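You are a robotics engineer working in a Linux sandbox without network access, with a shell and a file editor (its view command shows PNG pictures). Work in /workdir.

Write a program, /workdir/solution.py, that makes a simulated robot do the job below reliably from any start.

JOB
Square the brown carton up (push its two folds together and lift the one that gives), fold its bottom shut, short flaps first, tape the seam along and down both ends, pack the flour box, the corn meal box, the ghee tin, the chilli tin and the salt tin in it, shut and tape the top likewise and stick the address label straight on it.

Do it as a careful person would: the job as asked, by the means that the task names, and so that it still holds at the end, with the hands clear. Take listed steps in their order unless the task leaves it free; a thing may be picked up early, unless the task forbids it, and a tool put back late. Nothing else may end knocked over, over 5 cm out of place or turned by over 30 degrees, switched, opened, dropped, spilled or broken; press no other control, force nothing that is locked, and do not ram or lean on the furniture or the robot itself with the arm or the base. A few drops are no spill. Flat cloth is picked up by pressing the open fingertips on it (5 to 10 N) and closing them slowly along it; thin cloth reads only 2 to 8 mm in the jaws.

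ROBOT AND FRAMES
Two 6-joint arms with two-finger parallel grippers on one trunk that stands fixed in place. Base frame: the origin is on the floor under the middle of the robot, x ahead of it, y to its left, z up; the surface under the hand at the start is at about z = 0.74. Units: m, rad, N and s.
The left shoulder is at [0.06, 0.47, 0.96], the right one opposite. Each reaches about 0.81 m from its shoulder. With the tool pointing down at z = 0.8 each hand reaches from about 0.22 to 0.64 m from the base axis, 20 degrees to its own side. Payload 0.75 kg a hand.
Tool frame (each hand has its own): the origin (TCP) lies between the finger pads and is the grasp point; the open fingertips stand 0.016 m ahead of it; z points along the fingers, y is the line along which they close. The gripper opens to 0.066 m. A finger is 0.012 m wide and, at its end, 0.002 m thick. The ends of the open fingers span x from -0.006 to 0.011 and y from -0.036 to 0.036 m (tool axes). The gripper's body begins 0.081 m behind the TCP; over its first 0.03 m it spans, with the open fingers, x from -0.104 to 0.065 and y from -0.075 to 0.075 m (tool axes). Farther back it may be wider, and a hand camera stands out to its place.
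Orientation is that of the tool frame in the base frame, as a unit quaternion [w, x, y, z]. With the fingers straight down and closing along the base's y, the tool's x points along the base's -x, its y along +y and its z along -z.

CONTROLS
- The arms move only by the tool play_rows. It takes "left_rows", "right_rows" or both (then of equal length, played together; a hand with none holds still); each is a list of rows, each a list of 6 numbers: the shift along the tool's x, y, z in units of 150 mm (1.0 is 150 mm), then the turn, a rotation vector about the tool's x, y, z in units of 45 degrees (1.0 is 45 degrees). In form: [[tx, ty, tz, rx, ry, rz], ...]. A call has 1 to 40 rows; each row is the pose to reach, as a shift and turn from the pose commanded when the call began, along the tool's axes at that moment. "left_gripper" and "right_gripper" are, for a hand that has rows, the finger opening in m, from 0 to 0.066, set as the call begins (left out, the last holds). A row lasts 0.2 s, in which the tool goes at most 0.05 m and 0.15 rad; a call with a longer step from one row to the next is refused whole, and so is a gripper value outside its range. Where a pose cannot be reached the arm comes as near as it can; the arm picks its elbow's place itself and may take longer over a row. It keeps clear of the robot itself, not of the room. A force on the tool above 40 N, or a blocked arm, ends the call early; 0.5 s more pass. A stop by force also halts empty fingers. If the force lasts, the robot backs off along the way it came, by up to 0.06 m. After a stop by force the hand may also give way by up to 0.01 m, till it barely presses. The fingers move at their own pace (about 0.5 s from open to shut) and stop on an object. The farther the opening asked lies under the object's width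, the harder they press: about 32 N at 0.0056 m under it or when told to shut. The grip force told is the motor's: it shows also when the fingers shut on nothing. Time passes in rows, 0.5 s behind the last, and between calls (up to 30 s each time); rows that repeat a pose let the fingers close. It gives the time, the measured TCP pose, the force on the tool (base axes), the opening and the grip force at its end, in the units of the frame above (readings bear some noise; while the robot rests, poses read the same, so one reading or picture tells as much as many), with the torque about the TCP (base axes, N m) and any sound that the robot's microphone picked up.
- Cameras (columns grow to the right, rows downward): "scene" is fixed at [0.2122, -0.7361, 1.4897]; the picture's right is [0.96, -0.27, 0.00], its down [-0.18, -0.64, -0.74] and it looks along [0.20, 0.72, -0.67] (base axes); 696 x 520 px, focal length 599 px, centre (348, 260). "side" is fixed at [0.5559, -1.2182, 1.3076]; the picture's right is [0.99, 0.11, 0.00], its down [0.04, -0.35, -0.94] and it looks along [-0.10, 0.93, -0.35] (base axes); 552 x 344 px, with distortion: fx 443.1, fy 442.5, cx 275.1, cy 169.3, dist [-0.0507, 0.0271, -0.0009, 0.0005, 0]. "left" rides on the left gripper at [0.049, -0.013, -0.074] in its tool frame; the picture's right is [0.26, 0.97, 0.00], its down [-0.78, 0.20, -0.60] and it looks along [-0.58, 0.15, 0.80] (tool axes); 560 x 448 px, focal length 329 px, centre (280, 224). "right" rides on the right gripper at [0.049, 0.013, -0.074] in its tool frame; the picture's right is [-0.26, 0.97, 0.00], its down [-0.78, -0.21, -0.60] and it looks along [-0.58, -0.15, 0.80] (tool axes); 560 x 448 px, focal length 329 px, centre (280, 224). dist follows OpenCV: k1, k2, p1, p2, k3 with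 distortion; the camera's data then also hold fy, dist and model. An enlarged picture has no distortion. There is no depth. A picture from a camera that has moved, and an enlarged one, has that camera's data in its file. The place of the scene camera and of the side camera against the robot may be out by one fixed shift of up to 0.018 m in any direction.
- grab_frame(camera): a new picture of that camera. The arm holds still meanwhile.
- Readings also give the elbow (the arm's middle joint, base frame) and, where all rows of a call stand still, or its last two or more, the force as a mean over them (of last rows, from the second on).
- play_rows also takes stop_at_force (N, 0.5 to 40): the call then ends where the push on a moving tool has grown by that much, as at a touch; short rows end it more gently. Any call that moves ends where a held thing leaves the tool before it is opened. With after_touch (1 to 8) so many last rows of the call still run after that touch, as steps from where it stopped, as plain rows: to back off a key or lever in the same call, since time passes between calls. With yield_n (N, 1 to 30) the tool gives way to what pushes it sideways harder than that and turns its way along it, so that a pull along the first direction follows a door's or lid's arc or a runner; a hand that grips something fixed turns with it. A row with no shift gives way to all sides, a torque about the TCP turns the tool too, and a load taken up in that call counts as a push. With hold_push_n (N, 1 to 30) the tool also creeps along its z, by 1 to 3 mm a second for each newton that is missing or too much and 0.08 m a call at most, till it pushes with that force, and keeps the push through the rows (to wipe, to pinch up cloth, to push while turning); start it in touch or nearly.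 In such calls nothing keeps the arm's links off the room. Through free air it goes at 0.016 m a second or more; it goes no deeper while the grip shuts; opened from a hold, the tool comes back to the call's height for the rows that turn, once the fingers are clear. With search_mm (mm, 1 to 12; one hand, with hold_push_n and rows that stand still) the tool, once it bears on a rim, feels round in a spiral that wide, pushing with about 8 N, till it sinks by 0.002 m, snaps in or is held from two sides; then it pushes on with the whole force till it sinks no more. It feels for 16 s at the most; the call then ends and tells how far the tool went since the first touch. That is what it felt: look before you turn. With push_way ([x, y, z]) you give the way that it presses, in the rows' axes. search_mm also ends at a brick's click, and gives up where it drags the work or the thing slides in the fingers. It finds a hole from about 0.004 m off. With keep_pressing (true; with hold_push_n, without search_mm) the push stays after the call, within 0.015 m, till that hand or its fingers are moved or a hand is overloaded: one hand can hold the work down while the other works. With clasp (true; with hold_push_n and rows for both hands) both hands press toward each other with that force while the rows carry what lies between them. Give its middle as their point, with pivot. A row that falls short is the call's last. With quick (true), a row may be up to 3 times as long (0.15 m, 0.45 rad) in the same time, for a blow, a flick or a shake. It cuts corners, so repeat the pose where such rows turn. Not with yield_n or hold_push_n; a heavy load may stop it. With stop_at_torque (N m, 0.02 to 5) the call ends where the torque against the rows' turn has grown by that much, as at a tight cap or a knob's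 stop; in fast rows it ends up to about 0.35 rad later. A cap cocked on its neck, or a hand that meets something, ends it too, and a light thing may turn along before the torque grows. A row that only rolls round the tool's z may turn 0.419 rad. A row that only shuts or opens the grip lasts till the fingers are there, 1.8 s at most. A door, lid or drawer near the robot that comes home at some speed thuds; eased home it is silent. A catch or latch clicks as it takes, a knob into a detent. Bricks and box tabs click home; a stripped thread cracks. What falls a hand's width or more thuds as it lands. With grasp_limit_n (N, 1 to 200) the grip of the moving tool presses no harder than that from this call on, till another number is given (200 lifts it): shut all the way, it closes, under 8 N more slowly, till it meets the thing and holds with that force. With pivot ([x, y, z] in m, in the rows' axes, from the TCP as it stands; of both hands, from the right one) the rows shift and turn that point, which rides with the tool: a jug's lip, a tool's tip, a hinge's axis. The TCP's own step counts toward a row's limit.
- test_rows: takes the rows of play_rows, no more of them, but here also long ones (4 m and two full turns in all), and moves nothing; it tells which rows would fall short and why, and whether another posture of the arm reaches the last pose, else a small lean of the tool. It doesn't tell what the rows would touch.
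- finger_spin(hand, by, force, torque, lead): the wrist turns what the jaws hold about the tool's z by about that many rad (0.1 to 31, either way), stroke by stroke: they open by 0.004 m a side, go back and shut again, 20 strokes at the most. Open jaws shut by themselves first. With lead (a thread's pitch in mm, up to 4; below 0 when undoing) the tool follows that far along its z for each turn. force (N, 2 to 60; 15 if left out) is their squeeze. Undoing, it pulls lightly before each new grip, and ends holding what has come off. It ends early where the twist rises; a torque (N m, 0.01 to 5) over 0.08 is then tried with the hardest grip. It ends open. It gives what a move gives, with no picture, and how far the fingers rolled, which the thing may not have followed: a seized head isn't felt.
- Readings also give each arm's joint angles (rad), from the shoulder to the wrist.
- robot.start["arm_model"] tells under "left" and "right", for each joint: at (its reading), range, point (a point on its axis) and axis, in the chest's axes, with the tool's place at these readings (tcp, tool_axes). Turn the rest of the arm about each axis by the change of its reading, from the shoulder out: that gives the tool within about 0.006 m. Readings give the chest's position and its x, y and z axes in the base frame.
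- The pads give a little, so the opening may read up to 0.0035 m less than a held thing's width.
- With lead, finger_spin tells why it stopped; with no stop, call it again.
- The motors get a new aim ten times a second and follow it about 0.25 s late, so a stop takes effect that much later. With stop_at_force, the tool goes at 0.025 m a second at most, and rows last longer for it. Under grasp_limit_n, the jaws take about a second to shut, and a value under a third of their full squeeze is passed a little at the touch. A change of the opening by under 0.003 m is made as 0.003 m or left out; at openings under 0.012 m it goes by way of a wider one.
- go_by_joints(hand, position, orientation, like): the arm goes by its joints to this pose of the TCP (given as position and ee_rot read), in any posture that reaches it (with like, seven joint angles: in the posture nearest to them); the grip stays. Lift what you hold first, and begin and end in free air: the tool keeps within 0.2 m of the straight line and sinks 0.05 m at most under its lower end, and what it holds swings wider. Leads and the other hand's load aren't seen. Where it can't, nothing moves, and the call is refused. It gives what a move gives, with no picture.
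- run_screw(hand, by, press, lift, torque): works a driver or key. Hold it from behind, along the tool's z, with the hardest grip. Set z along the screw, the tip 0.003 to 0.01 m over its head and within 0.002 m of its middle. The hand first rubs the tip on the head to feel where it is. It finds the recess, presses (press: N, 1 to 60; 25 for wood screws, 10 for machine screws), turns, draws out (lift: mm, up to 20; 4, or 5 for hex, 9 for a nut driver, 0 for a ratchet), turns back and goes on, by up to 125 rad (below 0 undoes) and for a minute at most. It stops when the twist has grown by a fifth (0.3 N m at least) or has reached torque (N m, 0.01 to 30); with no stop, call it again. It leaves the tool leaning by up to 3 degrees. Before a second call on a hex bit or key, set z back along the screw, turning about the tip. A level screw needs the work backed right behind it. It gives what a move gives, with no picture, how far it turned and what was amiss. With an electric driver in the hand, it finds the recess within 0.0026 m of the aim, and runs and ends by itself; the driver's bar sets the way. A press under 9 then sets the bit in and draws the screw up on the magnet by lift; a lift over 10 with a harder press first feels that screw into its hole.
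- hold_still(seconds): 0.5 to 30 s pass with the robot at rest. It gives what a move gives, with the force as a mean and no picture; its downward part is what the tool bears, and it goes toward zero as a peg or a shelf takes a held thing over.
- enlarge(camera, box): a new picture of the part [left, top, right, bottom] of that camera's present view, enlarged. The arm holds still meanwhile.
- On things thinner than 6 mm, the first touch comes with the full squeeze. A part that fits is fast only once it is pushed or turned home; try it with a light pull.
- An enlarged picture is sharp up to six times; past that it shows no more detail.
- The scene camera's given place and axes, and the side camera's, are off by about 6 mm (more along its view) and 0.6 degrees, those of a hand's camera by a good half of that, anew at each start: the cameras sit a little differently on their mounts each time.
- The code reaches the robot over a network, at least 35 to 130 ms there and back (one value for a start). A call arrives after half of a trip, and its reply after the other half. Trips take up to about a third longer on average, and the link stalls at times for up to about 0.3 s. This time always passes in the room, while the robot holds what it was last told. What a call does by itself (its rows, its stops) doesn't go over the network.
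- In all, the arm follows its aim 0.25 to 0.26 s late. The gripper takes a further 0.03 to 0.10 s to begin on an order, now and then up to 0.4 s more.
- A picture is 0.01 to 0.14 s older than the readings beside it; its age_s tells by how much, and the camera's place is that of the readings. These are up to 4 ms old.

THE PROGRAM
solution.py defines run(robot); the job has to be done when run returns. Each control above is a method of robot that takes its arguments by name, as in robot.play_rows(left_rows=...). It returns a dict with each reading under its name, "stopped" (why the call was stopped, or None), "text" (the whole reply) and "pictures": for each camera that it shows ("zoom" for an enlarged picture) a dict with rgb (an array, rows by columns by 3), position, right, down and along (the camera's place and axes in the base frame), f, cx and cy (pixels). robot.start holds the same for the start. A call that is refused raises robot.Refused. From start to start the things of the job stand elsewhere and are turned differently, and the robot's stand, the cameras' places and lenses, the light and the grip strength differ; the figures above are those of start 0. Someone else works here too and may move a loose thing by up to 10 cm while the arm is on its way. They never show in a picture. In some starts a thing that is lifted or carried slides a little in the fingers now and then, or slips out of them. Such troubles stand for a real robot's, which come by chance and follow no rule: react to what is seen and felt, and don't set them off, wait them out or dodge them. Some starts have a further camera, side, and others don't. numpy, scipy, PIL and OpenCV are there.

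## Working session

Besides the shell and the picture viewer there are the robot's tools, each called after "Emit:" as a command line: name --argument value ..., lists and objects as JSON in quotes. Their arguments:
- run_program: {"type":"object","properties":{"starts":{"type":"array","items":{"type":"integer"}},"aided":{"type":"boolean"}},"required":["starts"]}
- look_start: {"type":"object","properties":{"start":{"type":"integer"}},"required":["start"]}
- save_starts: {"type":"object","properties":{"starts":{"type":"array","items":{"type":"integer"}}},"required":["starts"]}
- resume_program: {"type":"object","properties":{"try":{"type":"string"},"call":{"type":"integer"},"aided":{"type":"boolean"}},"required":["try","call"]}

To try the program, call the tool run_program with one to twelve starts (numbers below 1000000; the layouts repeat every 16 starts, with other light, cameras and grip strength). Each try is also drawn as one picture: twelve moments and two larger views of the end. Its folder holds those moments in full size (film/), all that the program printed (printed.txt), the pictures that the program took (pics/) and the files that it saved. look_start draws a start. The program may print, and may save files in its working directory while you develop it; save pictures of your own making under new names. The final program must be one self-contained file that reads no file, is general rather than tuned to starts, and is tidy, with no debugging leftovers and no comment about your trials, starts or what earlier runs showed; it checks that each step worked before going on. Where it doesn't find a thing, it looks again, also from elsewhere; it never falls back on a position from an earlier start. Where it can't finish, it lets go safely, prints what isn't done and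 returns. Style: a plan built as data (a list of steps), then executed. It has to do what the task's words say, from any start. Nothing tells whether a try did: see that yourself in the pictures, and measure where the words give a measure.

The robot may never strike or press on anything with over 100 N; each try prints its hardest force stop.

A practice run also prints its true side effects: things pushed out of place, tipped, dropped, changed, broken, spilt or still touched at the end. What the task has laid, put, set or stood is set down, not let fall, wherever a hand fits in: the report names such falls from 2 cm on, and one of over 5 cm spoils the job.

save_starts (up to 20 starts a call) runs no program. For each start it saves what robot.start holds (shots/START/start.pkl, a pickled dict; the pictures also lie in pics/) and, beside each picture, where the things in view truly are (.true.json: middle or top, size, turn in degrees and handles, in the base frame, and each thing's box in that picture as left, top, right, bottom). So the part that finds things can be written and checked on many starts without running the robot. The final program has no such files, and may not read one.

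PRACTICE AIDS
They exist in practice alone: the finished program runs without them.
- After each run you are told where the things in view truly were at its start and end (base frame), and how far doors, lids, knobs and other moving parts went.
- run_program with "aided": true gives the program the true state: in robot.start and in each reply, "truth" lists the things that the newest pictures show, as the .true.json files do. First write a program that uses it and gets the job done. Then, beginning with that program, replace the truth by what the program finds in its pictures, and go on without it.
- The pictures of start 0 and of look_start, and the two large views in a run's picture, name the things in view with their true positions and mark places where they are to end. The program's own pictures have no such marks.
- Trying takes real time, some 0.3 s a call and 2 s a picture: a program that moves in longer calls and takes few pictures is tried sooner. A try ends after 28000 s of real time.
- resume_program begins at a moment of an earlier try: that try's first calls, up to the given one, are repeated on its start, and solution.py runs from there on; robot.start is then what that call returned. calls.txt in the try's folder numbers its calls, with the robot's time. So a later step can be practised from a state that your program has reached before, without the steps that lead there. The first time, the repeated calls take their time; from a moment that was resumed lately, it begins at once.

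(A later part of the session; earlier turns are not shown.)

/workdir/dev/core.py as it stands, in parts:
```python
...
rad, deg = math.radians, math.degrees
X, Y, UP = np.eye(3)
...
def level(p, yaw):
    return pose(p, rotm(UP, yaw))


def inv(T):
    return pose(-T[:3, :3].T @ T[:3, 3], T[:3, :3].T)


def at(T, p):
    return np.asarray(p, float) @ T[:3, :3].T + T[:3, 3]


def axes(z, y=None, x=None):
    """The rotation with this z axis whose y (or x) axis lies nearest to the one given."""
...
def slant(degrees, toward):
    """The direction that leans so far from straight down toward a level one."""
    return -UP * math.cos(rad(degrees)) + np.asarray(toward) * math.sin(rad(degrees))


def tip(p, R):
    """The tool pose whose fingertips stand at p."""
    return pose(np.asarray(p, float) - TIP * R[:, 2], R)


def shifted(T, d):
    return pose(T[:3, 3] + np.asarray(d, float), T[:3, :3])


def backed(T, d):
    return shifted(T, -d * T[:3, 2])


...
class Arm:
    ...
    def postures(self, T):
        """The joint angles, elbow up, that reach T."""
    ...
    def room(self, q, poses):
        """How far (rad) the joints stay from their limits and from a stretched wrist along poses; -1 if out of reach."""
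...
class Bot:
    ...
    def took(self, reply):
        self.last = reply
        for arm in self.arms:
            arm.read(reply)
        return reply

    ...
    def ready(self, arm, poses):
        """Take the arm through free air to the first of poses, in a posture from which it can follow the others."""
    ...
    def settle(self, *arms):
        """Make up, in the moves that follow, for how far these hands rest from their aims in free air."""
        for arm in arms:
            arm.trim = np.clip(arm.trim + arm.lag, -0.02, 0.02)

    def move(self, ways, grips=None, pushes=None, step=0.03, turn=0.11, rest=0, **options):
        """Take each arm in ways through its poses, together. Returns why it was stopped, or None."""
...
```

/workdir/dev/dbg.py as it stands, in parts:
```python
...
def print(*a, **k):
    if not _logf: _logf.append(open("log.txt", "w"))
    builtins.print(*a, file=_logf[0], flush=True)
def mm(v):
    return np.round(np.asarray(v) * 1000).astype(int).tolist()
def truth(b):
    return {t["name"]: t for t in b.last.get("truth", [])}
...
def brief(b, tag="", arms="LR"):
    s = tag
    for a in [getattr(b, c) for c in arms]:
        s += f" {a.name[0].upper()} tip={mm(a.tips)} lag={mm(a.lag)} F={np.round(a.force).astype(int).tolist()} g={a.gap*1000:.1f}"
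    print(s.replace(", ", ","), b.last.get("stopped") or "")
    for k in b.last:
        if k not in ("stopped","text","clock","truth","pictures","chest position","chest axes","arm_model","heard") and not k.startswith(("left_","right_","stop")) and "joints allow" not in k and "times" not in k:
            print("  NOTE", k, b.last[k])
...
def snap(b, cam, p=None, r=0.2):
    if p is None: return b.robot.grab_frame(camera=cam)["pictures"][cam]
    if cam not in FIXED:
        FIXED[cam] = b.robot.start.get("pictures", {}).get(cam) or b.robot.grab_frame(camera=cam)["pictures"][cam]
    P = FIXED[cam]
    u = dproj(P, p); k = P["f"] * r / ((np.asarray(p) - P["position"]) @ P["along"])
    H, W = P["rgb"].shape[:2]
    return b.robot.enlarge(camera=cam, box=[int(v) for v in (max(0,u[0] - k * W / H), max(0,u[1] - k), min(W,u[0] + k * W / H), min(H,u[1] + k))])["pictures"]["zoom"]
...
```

Emit:
resume_program --try "068_start8" --call 413 --aided true

```text
start 8: the program ran to its end; ended at 757 s after 9 calls; force stops 0; side effects: kit chilli was dropped, not set down; chilli tin was let fall 7 cm into its place; picture: runs/078_start8/film.png
truly, at the start (base frame, m): brown carton middle [0.438, 0.176, 0.742], turned -90.0 degrees; flour box middle [0.456, 0.448, 0.761], turned -35.0 degrees; brown carton inside top [0.394, 0.176, 0.818], turned -90.0 degrees; corn meal box middle [0.575, 0.519, 0.761], turned 24.0 degrees; ghee tin middle [0.298, 0.356, 0.761], turned -72.0 degrees; chilli tin middle [0.446, 0.635, 0.758], turned -171.0 degrees; salt tin middle [0.28, 0.47, 0.758], turned 159.0 degrees; address label middle [0.438, -0.37, 0.815], turned -64.0 degrees; brown carton back bottom flap middle [0.35, 0.026, 0.751], turned to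 0.0 degrees (shut 90.0, open 0.0); brown carton right bottom flap middle [0.354, -0.004, 0.744], turned to -0.0 degrees (shut 90.0, open 0.0); brown carton front bottom flap middle [0.349, 0.176, 0.742], turned to 0.0 degrees (shut 90.0, open 0.0); brown carton back wall middle [0.439, 0.026, 0.751], turned to 178.0 degrees (shut 90.0, open 0.0); brown carton left bottom flap middle [0.353, 0.206, 0.748], turned to 0.0 degrees (shut 90.0, open 0.0); brown carton right wall middle [0.439, -0.004, 0.744], turned to 2.0 degrees (shut 90.0, open 0.0); brown carton left wall middle [0.438, 0.206, 0.748], turned to 2.0 degrees (shut 90.0, open 0.0); brown carton back top flap middle [0.527, 0.026, 0.751], turned to 0.0 degrees (shut 90.0, open 0.0)
truly, at the end (base frame, m): brown carton middle [0.327, -0.059, 0.792], turned 153.0 degrees; chilli tin middle [0.447, 0.622, 0.758], turned -164.0 degrees; address label middle [0.438, -0.37, 0.815], turned -64.0 degrees; label feeder middle [0.461, -0.359, 0.777], turned -64.0 degrees; red tape gun middle [0.509, -0.173, 0.769], turned 3.0 degrees; brown carton front top flap middle [0.345, -0.025, 0.843], turned to 90.2 degrees (shut 90.0, open 0.0); brown carton left wall middle [0.455, -0.038, 0.792], turned to 87.8 degrees (shut 90.0, open 0.0); brown carton left top flap middle [0.42, -0.022, 0.839], turned to 90.0 degrees (shut 90.0, open 0.0); brown carton back top flap middle [0.375, 0.046, 0.843], turned to 90.3 degrees (shut 90.0, open 0.0); brown carton right top flap middle [0.299, 0.043, 0.839], turned to 90.0 degrees (shut 90.0, open 0.0); brown carton back wall middle [0.392, 0.08, 0.792], turned to 92.2 degrees (shut 90.0, open 0.0); brown carton right wall middle [0.265, 0.059, 0.792], turned to 87.8 degrees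 (shut 90.0, open 0.0)
truly, parts that move: brown carton back bottom flap turns from 90 (shut) to 0 (open) degrees: 0 at the start, 0 to 0 on the way, 0 at the end; brown carton right bottom flap turns from 90 (shut) to 0 (open) degrees: -0 at the start, -0 to -0 on the way, -0 at the end; brown carton front bottom flap turns from 90 (shut) to 0 (open) degrees: 0 at the start, 0 to 90 on the way, 90 at the end; brown carton back wall turns from 90 (shut) to 0 (open) degrees: 178 at the start, 92.2 to 178 on the way, 92.2 at the end; brown carton left bottom flap turns from 90 (shut) to 0 (open) degrees: 0 at the start, 0 to 0 on the way, 0 at the end; brown carton right wall turns from 90 (shut) to 0 (open) degrees: 2 at the start, 2 to 87.8 on the way, 87.8 at the end; brown carton left wall turns from 90 (shut) to 0 (open) degrees: 2 at the start, 2 to 87.8 on the way, 87.8 at the end; brown carton back top flap turns from 90 (shut) to 0 (open) degrees: 0 at the start, 0 to 90.3 on the way, 90.3 at the end
```

```bash
cd /workdir/dev; ./lg 340 | sed 's/  */ /g'; python3 mont.py l -c 3 'pics/*_zoom.png' 'pics/*_right.png'
```

```text
resumed at 747.8 747.8
{'name': 'address label', 'centre': [0.438, -0.37, 0.815], 'size': [0.076, 0.114, 0.0], 'yaw': -64.0, 'tilt': 0, 'foot_top_z': [0.814, 0.816]} {'name': 'label feeder', 'centre': [0.461, -0.359, 0.777], 'size': [0.12, 0.118, 0.075], 'yaw': -64.0, 'tilt': 0, 'foot_top_z': [0.74, 0.815]}
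/workdir/runs/078_start8 4 (896, 1680, 3)
```

View /tmp/m.png

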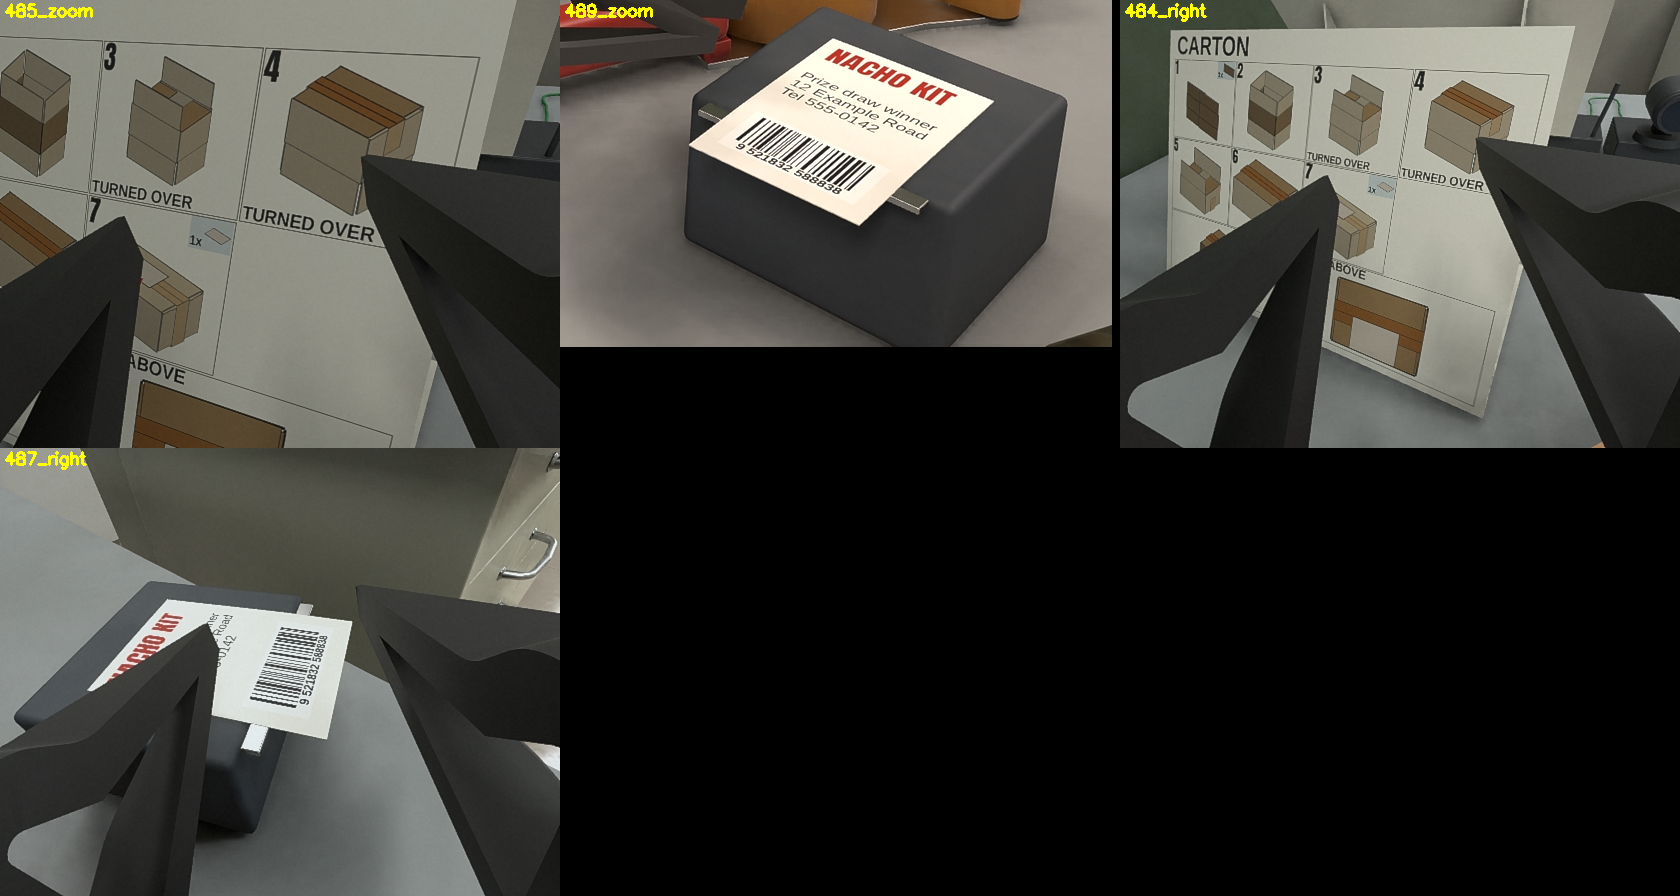

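```bash
cd /workdir/dev; cat > e37.py <<'E'
RESUME = 68
def lab(b, tag):
    t = truth(b).get("address label")
    brief(b, tag, "R")
    if t: print("    label", mm(t["centre"]), t["yaw"], t["tilt"], t["foot_top_z"], "in hand", mm(at(inv(b.R.T), t["centre"])))
def main(b):
    L, R = b.L, b.R
    b.took(b.robot.hold_still(seconds=0.5))
    b.ready(L, [L.park])
    F = level([0.438, -0.37, 0.815], rad(26))
    H = tip([-0.057 + 0.016, 0, 0], axes(slant(72, X), y=-UP))
    for k in (1, -1):
        Hk = H @ level([0, 0, 0], (1 - k) * math.pi / 2); print(k, [round(R.room(q, [backed(F @ Hk, 0.05), F @ Hk, shifted(F @ Hk, 0.1 * UP)]), 2) for q in R.postures(backed(F @ Hk, 0.05))], (F @ Hk)[:3, 0])
    b.ready(R, [shifted(backed(F @ H, 0.05), 0.05 * UP), backed(F @ H, 0.05), F @ H])
    b.move({R: shifted(F @ H, -0.04 * F[:3, 0])}, grips={R: 0.03}); b.settle(R)
    b.move({R: F @ H}, step=0.01); lab(b, "at"); snap(b, "right"); snap(b, "side", [0.42, -0.38, 0.82], 0.09)
    b.move({}, grips={R: 0}, rest=4); lab(b, "shut"); snap(b, "side", [0.42, -0.38, 0.82], 0.09)
    b.move({R: shifted(F @ H, 0.02 * UP - 0.01 * F[:3, 0])}, step=0.005); lab(b, "lift"); snap(b, "side", [0.42, -0.38, 0.82], 0.09)
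    b.move({R: shifted(F @ H, 0.12 * UP - 0.02 * F[:3, 0])}, step=0.01); lab(b, "up"); snap(b, "side", [0.42, -0.38, 0.92], 0.09); snap(b, "right")
E
./mk.sh core.py dbg.py s1.py s2.py s3.py s4.py s5.py e37.py
```

```text
(no output)
```

Emit:
resume_program --try "068_start8" --call 413 --aided true

```text
start 8: the program ran to its end; ended at 763 s after 15 calls; force stops 0; side effects: kit chilli was dropped, not set down; chilli tin was let fall 7 cm into its place; picture: runs/079_start8/film.png
truly, at the start (base frame, m): brown carton middle [0.438, 0.176, 0.742], turned -90.0 degrees; flour box middle [0.456, 0.448, 0.761], turned -35.0 degrees; brown carton inside top [0.394, 0.176, 0.818], turned -90.0 degrees; corn meal box middle [0.575, 0.519, 0.761], turned 24.0 degrees; ghee tin middle [0.298, 0.356, 0.761], turned -72.0 degrees; chilli tin middle [0.446, 0.635, 0.758], turned -171.0 degrees; salt tin middle [0.28, 0.47, 0.758], turned 159.0 degrees; address label middle [0.438, -0.37, 0.815], turned -64.0 degrees; brown carton back bottom flap middle [0.35, 0.026, 0.751], turned to 0.0 degrees (shut 90.0, open 0.0); brown carton right bottom flap middle [0.354, -0.004, 0.744], turned to -0.0 degrees (shut 90.0, open 0.0); brown carton front bottom flap middle [0.349, 0.176, 0.742], turned to 0.0 degrees (shut 90.0, open 0.0); brown carton back wall middle [0.439, 0.026, 0.751], turned to 178.0 degrees (shut 90.0, open 0.0); brown carton left bottom flap middle [0.353, 0.206, 0.748], turned to 0.0 degrees (shut 90.0, open 0.0); brown carton right wall middle [0.439, -0.004, 0.744], turned to 2.0 degrees (shut 90.0, open 0.0); brown carton left wall middle [0.438, 0.206, 0.748], turned to 2.0 degrees (shut 90.0, open 0.0); brown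 carton back top flap middle [0.527, 0.026, 0.751], turned to 0.0 degrees (shut 90.0, open 0.0)
truly, at the end (base frame, m): brown carton middle [0.327, -0.059, 0.792], turned 153.0 degrees; chilli tin middle [0.447, 0.622, 0.758], turned -164.0 degrees; address label middle [0.438, -0.37, 0.815], turned -64.0 degrees; label feeder middle [0.461, -0.359, 0.777], turned -64.0 degrees; brown carton back top flap middle [0.375, 0.046, 0.843], turned to 90.3 degrees (shut 90.0, open 0.0); brown carton right top flap middle [0.299, 0.043, 0.839], turned to 90.0 degrees (shut 90.0, open 0.0); brown carton back wall middle [0.392, 0.08, 0.792], turned to 92.2 degrees (shut 90.0, open 0.0); red tape gun middle [0.509, -0.173, 0.769], turned 3.0 degrees; brown carton right wall middle [0.265, 0.059, 0.792], turned to 87.8 degrees (shut 90.0, open 0.0); brown carton front top flap middle [0.345, -0.025, 0.843], turned to 90.2 degrees (shut 90.0, open 0.0); brown carton left top flap middle [0.42, -0.022, 0.839], turned to 90.0 degrees (shut 90.0, open 0.0); brown carton left wall middle [0.455, -0.038, 0.792], turned to 87.8 degrees (shut 90.0, open 0.0)
truly, parts that move: brown carton back bottom flap turns from 90 (shut) to 0 (open) degrees: 0 at the start, 0 to 0 on the way, 0 at the end; brown carton right bottom flap turns from 90 (shut) to 0 (open) degrees: -0 at the start, -0 to -0 on the way, -0 at the end; brown carton front bottom flap turns from 90 (shut) to 0 (open) degrees: 0 at the start, 0 to 90 on the way, 90 at the end; brown carton back wall turns from 90 (shut) to 0 (open) degrees: 178 at the start, 92.2 to 178 on the way, 92.2 at the end; brown carton left bottom flap turns from 90 (shut) to 0 (open) degrees: 0 at the start, 0 to 0 on the way, 0 at the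 end; brown carton right wall turns from 90 (shut) to 0 (open) degrees: 2 at the start, 2 to 87.8 on the way, 87.8 at the end; brown carton left wall turns from 90 (shut) to 0 (open) degrees: 2 at the start, 2 to 87.8 on the way, 87.8 at the end; brown carton back top flap turns from 90 (shut) to 0 (open) degrees: 0 at the start, 0 to 90.3 on the way, 90.3 at the end
```

```bash
cd /workdir/dev; ./lg 240 | sed 's/  */ /g'; python3 mont.py l -c 3 -s 0.9 'pics/*_zoom.png' 'pics/*_right.png'
```

```text
resumed at 747.8 747.8
1 [np.float64(0.21), np.float64(0.21)] [ 0.4384 -0.8988 0. ]
-1 [np.float64(0.21), np.float64(0.21)] [-0.4384 0.8988 -0. ]
at R tip=[366,-407,841] lag=[35,19,-26] F=[-2,-1,9] g=29.8 
 NOTE right hand out of reach, approached as far as the arm can row 1 (row 1: the arm would meet the robot's body; short by 0.011 m and 0.0 rad)
 label [438, -370, 815] -64.0 0 [0.814, 0.816] in hand [-2, 0, 101]
shut R tip=[367,-407,841] lag=[34,19,-26] F=[-2,0,8] g=0.0 
 label [438, -370, 815] -64.0 0 [0.814, 0.816] in hand [-3, 0, 100]
lift R tip=[367,-407,841] lag=[26,15,-6] F=[-3,0,3] g=0.0 
 NOTE right hand out of reach, approached as far as the arm can row 1 (row 1: the arm would meet the robot's body; short by 0.008 m and 0.017 rad)
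 label [438, -370, 815] -64.0 0 [0.814, 0.816] in hand [-3, 0, 101]
up R tip=[353,-409,937] lag=[30,12,-2] F=[-1,0,-10] g=0.0 
 label [438, -370, 815] -64.0 0 [0.814, 0.816] in hand [2, 87, 142]
/workdir/runs/079_start8 6 (806, 1512, 3)
```

View /tmp/m.png

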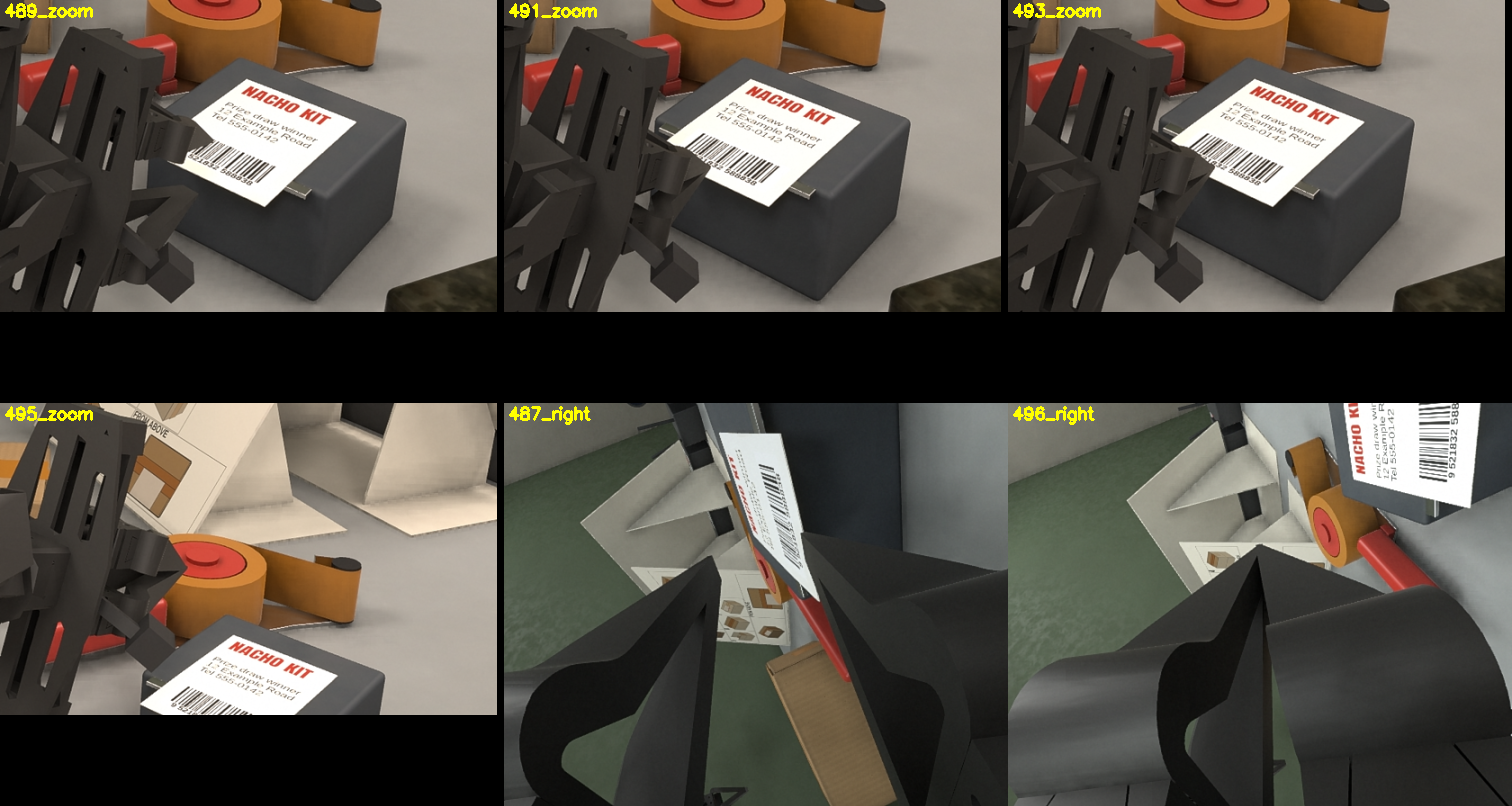

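```bash
cd /workdir/dev; ls; cat core.py
```

```text
core.py
dbg.py
e1.py
e10.py
e11.py
e12.py
e13.py
e14.py
e15.py
e16.py
e17.py
e18.py
e19.py
e2.py
e20.py
e21.py
e22.py
e23.py
e24.py
e25.py
e26.py
e27.py
e28.py
e29.py
e3.py
e30.py
e31.py
e32.py
e33.py
e34.py
e35.py
e36.py
e37.py
e4.py
e5.py
e6.py
e7.py
e8.py
e9.py
fit1.py
fit2.py
fit3.py
fit4.py
fit5.py
gun.py
lg
lib0.py
lib1.py
mk.sh
mont.py
off.py
r1.py
r2.py
r3.py
r4.py
r5.py
r6.py
r7.py
s1.py
s2.py
s3.py
s4.py
s5.py
tab.py
topv.py
ut.py
import math

import cv2
import numpy as np
from scipy.spatial.transform import Rotation

rad, deg = math.radians, math.degrees
X, Y, UP = np.eye(3)
TABLE = 0.74
TIP = 0.016


class Trouble(Exception):
    """A step did not work and cannot be mended."""


# ---------------------------------------------------------------- geometry

def unit(v):
    v = np.asarray(v, float)
    return v / np.linalg.norm(v)


def heading(angle):
    return np.array([math.cos(angle), math.sin(angle), 0.0])


def wrap(angle, period=2 * math.pi):
    return (angle + period / 2) % period - period / 2


def rotm(axis, angle):
    x, y, z = unit(axis)
    K = np.array([[0, -z, y], [z, 0, -x], [-y, x, 0]])
    return np.eye(3) + math.sin(angle) * K + (1 - math.cos(angle)) * K @ K


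def rotvec(R):
    return Rotation.from_matrix(R).as_rotvec()


def pose(p, R=None):
    T = np.eye(4)
    T[:3, 3] = p
    if R is not None:
        T[:3, :3] = R
    return T


def level(p, yaw):
    return pose(p, rotm(UP, yaw))


def inv(T):
    return pose(-T[:3, :3].T @ T[:3, 3], T[:3, :3].T)


def at(T, p):
    return np.asarray(p, float) @ T[:3, :3].T + T[:3, 3]


def axes(z, y=None, x=None):
    """The rotation with this z axis whose y (or x) axis lies nearest to the one given."""
    z = unit(z)
    if y is not None:
        y = unit(np.asarray(y, float) - z * np.dot(y, z))
        return np.column_stack([np.cross(y, z), y, z])
    x = unit(np.asarray(x, float) - z * np.dot(x, z))
    return np.column_stack([x, np.cross(z, x), z])


def slant(degrees, toward):
    """The direction that leans so far from straight down toward a level one."""
    return -UP * math.cos(rad(degrees)) + np.asarray(toward) * math.sin(rad(degrees))


def tip(p, R):
    """The tool pose whose fingertips stand at p."""
    return pose(np.asarray(p, float) - TIP * R[:, 2], R)


def shifted(T, d):
    return pose(T[:3, 3] + np.asarray(d, float), T[:3, :3])


def backed(T, d):
    return shifted(T, -d * T[:3, 2])


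def swung(T, point, axis, angle):
    R = rotm(axis, angle)
    return pose(point + R @ (T[:3, 3] - point), R @ T[:3, :3])


def blend(A, B, s):
    turn = Rotation.from_rotvec(s * rotvec(A[:3, :3].T @ B[:3, :3])).as_matrix()
    return pose(A[:3, 3] + s * (B[:3, 3] - A[:3, 3]), A[:3, :3] @ turn)


def apart(A, B):
    return np.linalg.norm(A[:3, 3] - B[:3, 3]), np.linalg.norm(rotvec(A[:3, :3].T @ B[:3, :3]))


# ---------------------------------------------------------------- the arms

JOINTS = [0, 1, 3, 4, 5, 6]
STIFFNESS = np.array([65.0, 300, 300, 30, 80, 13])


class Arm:
    """One arm: its kinematics, its readings, where it is meant to be (aim) and what it was told (cmd)."""

    def __init__(self, name, start):
        model, chest = start["arm_model"][name], np.array(start["chest position"])
        self.name = name
        self.side = 1 if name == "left" else -1
        self.zero = np.array(model["at"])[JOINTS]
        self.limits = np.array(model["range"])[JOINTS]
        self.points = np.array(model["point"])[JOINTS] + chest
        self.axes = np.array([unit(model["axis"][i]) for i in JOINTS])
        R = np.array(model["tool_axes"]).T
        self.home = pose(np.array(model["tcp"]) + chest, axes(R[:, 2], y=R[:, 1]))
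        self.park = pose([0.33, 0.33 * self.side, 1.03], axes(-UP, y=Y))
        self.q_park = self.ik(self.park, [0.5, -0.1, 1.8, 0, 1.4, 0.5])[0]
        self.hold(None)
        self.read(start)
        self.rebase(self.T)

    def read(self, reply):
        n = self.name
        w, x, y, z = reply[n + "_ee_rot"]
        self.T = pose(reply[n + "_position"], Rotation.from_quat([x, y, z, w]).as_matrix())
        self.q = np.array(reply[n + "_joint angles"])[JOINTS]
        self.force = np.array(reply[n + "_contact_force"])
        self.gap = reply[n + "_finger_gap"]

    def hold(self, weight, middle=(0, 0, 0), contact=(0, 0, TIP)):
        """Note what the hand carries: its weight (N), its middle and the point that it pushes with (tool frame)."""
        self.burden, self.contact = (weight or 0.0, np.array(middle, float)), np.array(contact, float)

    def rebase(self, T):
        self.aim, self.cmd = T.copy(), T.copy()
        self.q_aim = self.ik(T, self.q)[0]
        self.slack, self.push, self.trim = np.zeros(6), np.zeros(3), np.zeros(3)

    @property
    def tips(self):
        return at(self.T, [0, 0, TIP])

    @property
    def lag(self):
        """How far the fingertips are short of their aim."""
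        return at(self.aim, [0, 0, TIP]) - self.tips

    def fk(self, q):
        R, t = np.eye(3), np.zeros(3)
        points, lines = np.empty((6, 3)), np.empty((6, 3))
        for i in range(6):
            points[i], lines[i] = R @ self.points[i] + t, R @ self.axes[i]
            R = R @ rotm(self.axes[i], q[i] - self.zero[i])
            t = points[i] - R @ self.points[i]
        return pose(t, R) @ self.home, points, lines

    def ik(self, T, q, rounds=40):
        q = np.array(q, float)
        for _ in range(rounds):
            F, points, lines = self.fk(q)
            e = np.r_[T[:3, 3] - F[:3, 3], 0.2 * rotvec(T[:3, :3] @ F[:3, :3].T)]
            if np.linalg.norm(e) < 1e-4:
                break
            J = np.vstack([np.cross(lines, F[:3, 3] - points).T, 0.2 * lines.T])
            d = J.T @ np.linalg.solve(J @ J.T + 1e-4 * np.eye(6), e)
            q = np.clip(q + d * min(1, 0.4 / np.abs(d).max()), self.limits[:, 0], self.limits[:, 1])
        return q, np.linalg.norm(e)

    def postures(self, T):
        """The joint angles, elbow up, that reach T."""
        found = []
        for roll in (-2.2, -0.7, 0.7, 2.2):
            for bend in (-1.0, 1.0):
                for spin in (-1.6, 1.6):
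                    q, miss = self.ik(T, [0.6, 0.3, 1.5, roll, bend, spin], 25)
                    if miss < 3e-4 and all(np.abs(q - other).max() > 0.1 for other in found):
                        found.append(q)
        return found

    def room(self, q, poses):
        """How far (rad) the joints stay from their limits and from a stretched wrist along poses; -1 if out of reach."""
        least, T = 1.0, self.fk(q)[0]
        for goal in poses:
            d, a = apart(T, goal)
            n = max(1, math.ceil(max(d / 0.04, a / 0.15)))
            for i in range(n):
                nxt, miss = self.ik(blend(T, goal, (i + 1) / n), q, 12)
                if miss > 3e-4 or np.abs(nxt - q).max() > 0.7:
                    return -1.0
                q = nxt
                least = min(least, (q - self.limits[:, 0]).min(), (self.limits[:, 1] - q).min(), abs(q[4]))
            T = goal
        return least

    def give(self, way):
        """How far (m) the fingertips yield along way for each newton along it."""
        F, points, lines = self.fk(self.q_aim)
        return float(((np.cross(lines, at(F, self.contact) - points) @ way) ** 2 / STIFFNESS).sum())

    def advance(self, T, push):
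        """Aim at T with this push at the fingertips; returns the pose to command, which leads by the joints' give."""
        q, _ = self.ik(shifted(T, self.trim), self.q_aim)
        F, points, lines = self.fk(q)
        lever = np.cross(lines[1], points[4] - points[1])[2]
        low = np.array([-0.003, min(0.068 * lever, -0.008), -0.016, -0.003, -0.004, -0.004])
        high = np.array([0.003, 0.010 * lever, 0.0, 0.003, 0.004, 0.004])
        give = np.cross(lines, at(F, self.contact) - points) / STIFFNESS[:, None]
        sag = np.cross(lines, at(F, self.burden[1]) - points)[:, 2] * self.burden[0] / STIFFNESS
        self.slack = np.clip(self.slack + 3 * (q - self.q_aim) + 4 * give @ (push - self.push), low, high)
        G = self.fk(q + self.slack + sag + give @ push)[0]
        self.aim, self.q_aim, self.push = T, q, push
        return pose(T[:3, 3] + self.trim + G[:3, 3] - F[:3, 3], G[:3, :3] @ F[:3, :3].T @ T[:3, :3])


class Bot:
    """Moves both arms through absolute poses."""

    def __init__(self, robot):
        self.robot = robot
        self.last = robot.start
        self.L, self.R = Arm("left", robot.start), Arm("right", robot.start)
        self.arms = (self.L, self.R)

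    def took(self, reply):
        self.last = reply
        for arm in self.arms:
            arm.read(reply)
        return reply

    def swing(self, arm, T, like=None):
        """Go to T by the joints, in the posture nearest to the one given."""
        q = [float(v) for v in (arm.q if like is None else like)]
        x, y, z, w = (float(v) for v in Rotation.from_matrix(T[:3, :3]).as_quat())
        self.took(self.robot.go_by_joints(hand=arm.name, position=T[:3, 3].tolist(), orientation=[w, x, y, z],
                                          like=q[:2] + [0.0] + q[2:]))
        arm.rebase(arm.T if self.last["stopped"] else T)

    def ready(self, arm, poses):
        """Take the arm through free air to the first of poses, in a posture from which it can follow the others."""
        arm.trim = np.zeros(3)
        if arm.room(arm.q_aim, poses) > 0.12:
            self.move({arm: poses[0]}, step=0.04, turn=0.13)
            return
        scored = [(min(arm.room(q, poses), 0.3) - 0.01 * np.abs(q - arm.q).sum(), tuple(q)) for q in arm.postures(poses[0])]
        scored = [q for score, q in sorted(scored, reverse=True) if score > -0.5]
        for via in (None, arm.park):
            if via is not None and scored:
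                self.swing(arm, via, arm.q_park)
            for q in scored:
                try:
                    return self.swing(arm, poses[0], q)
                except self.robot.Refused:
                    continue
        raise Trouble(f"the {arm.name} arm cannot reach its work")

    def settle(self, *arms):
        """Make up, in the moves that follow, for how far these hands rest from their aims in free air."""
        for arm in arms:
            arm.trim = np.clip(arm.trim + arm.lag, -0.02, 0.02)

    def move(self, ways, grips=None, pushes=None, step=0.03, turn=0.11, rest=0, **options):
        """Take each arm in ways through its poses, together. Returns why it was stopped, or None."""
        grips, pushes = grips or {}, pushes or {}
        ways = {arm: [w] if isinstance(w, np.ndarray) else list(w) for arm, w in ways.items()}
        for arm in list(grips) + list(pushes):
            ways.setdefault(arm, [arm.aim])
        legs = max(len(w) for w in ways.values())
        ways = {arm: [arm.aim] + w + [w[-1]] * (legs - len(w)) for arm, w in ways.items()}
        aims = {arm: [] for arm in ways}
        for i in range(legs):
            spans = [apart(w[i], w[i + 1]) for w in ways.values()]
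            n = max(1, *(math.ceil(max(d / step, a / turn)) for d, a in spans))
            for arm, w in ways.items():
                aims[arm] += [blend(w[i], w[i + 1], (j + 1) / n) for j in range(n)]
        cmds = {}
        for arm, poses in aims.items():
            first, last = arm.push, np.asarray(pushes.get(arm, np.zeros(3)), float)
            cmds[arm] = [arm.cmd] + [arm.advance(T, first + (last - first) * (j + 1) / len(poses)) for j, T in enumerate(poses)]
        rows = {arm: [] for arm in ways}
        for i in range(len(next(iter(aims.values())))):
            spans = [apart(c[i], c[i + 1]) for c in cmds.values()]
            n = max(1, *(math.ceil(max(d / min(0.048, step + 0.008), a / 0.145)) for d, a in spans))
            for arm, c in cmds.items():
                rows[arm] += [blend(c[i], c[i + 1], (j + 1) / n) for j in range(n)]
        for arm in rows:
            rows[arm] += rows[arm][-1:] * rest
        for i in range(0, len(next(iter(rows.values()))), 40):
            call = dict(options)
            for arm, poses in rows.items():
                steps = [inv(arm.cmd) @ T for T in poses[i:i + 40]]
                call[arm.name + "_rows"] = [np.r_[D[:3, 3] / 0.15, rotvec(D[:3, :3]) / (math.pi / 4)].tolist() for D in steps]
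                arm.cmd = poses[i:i + 40][-1]
                if i == 0 and arm in grips:
                    call[arm.name + "_gripper"] = float(grips[arm])
            if self.took(self.robot.play_rows(**call))["stopped"]:
                for arm in rows:
                    arm.rebase(arm.T)
                break
        return self.last["stopped"]
```

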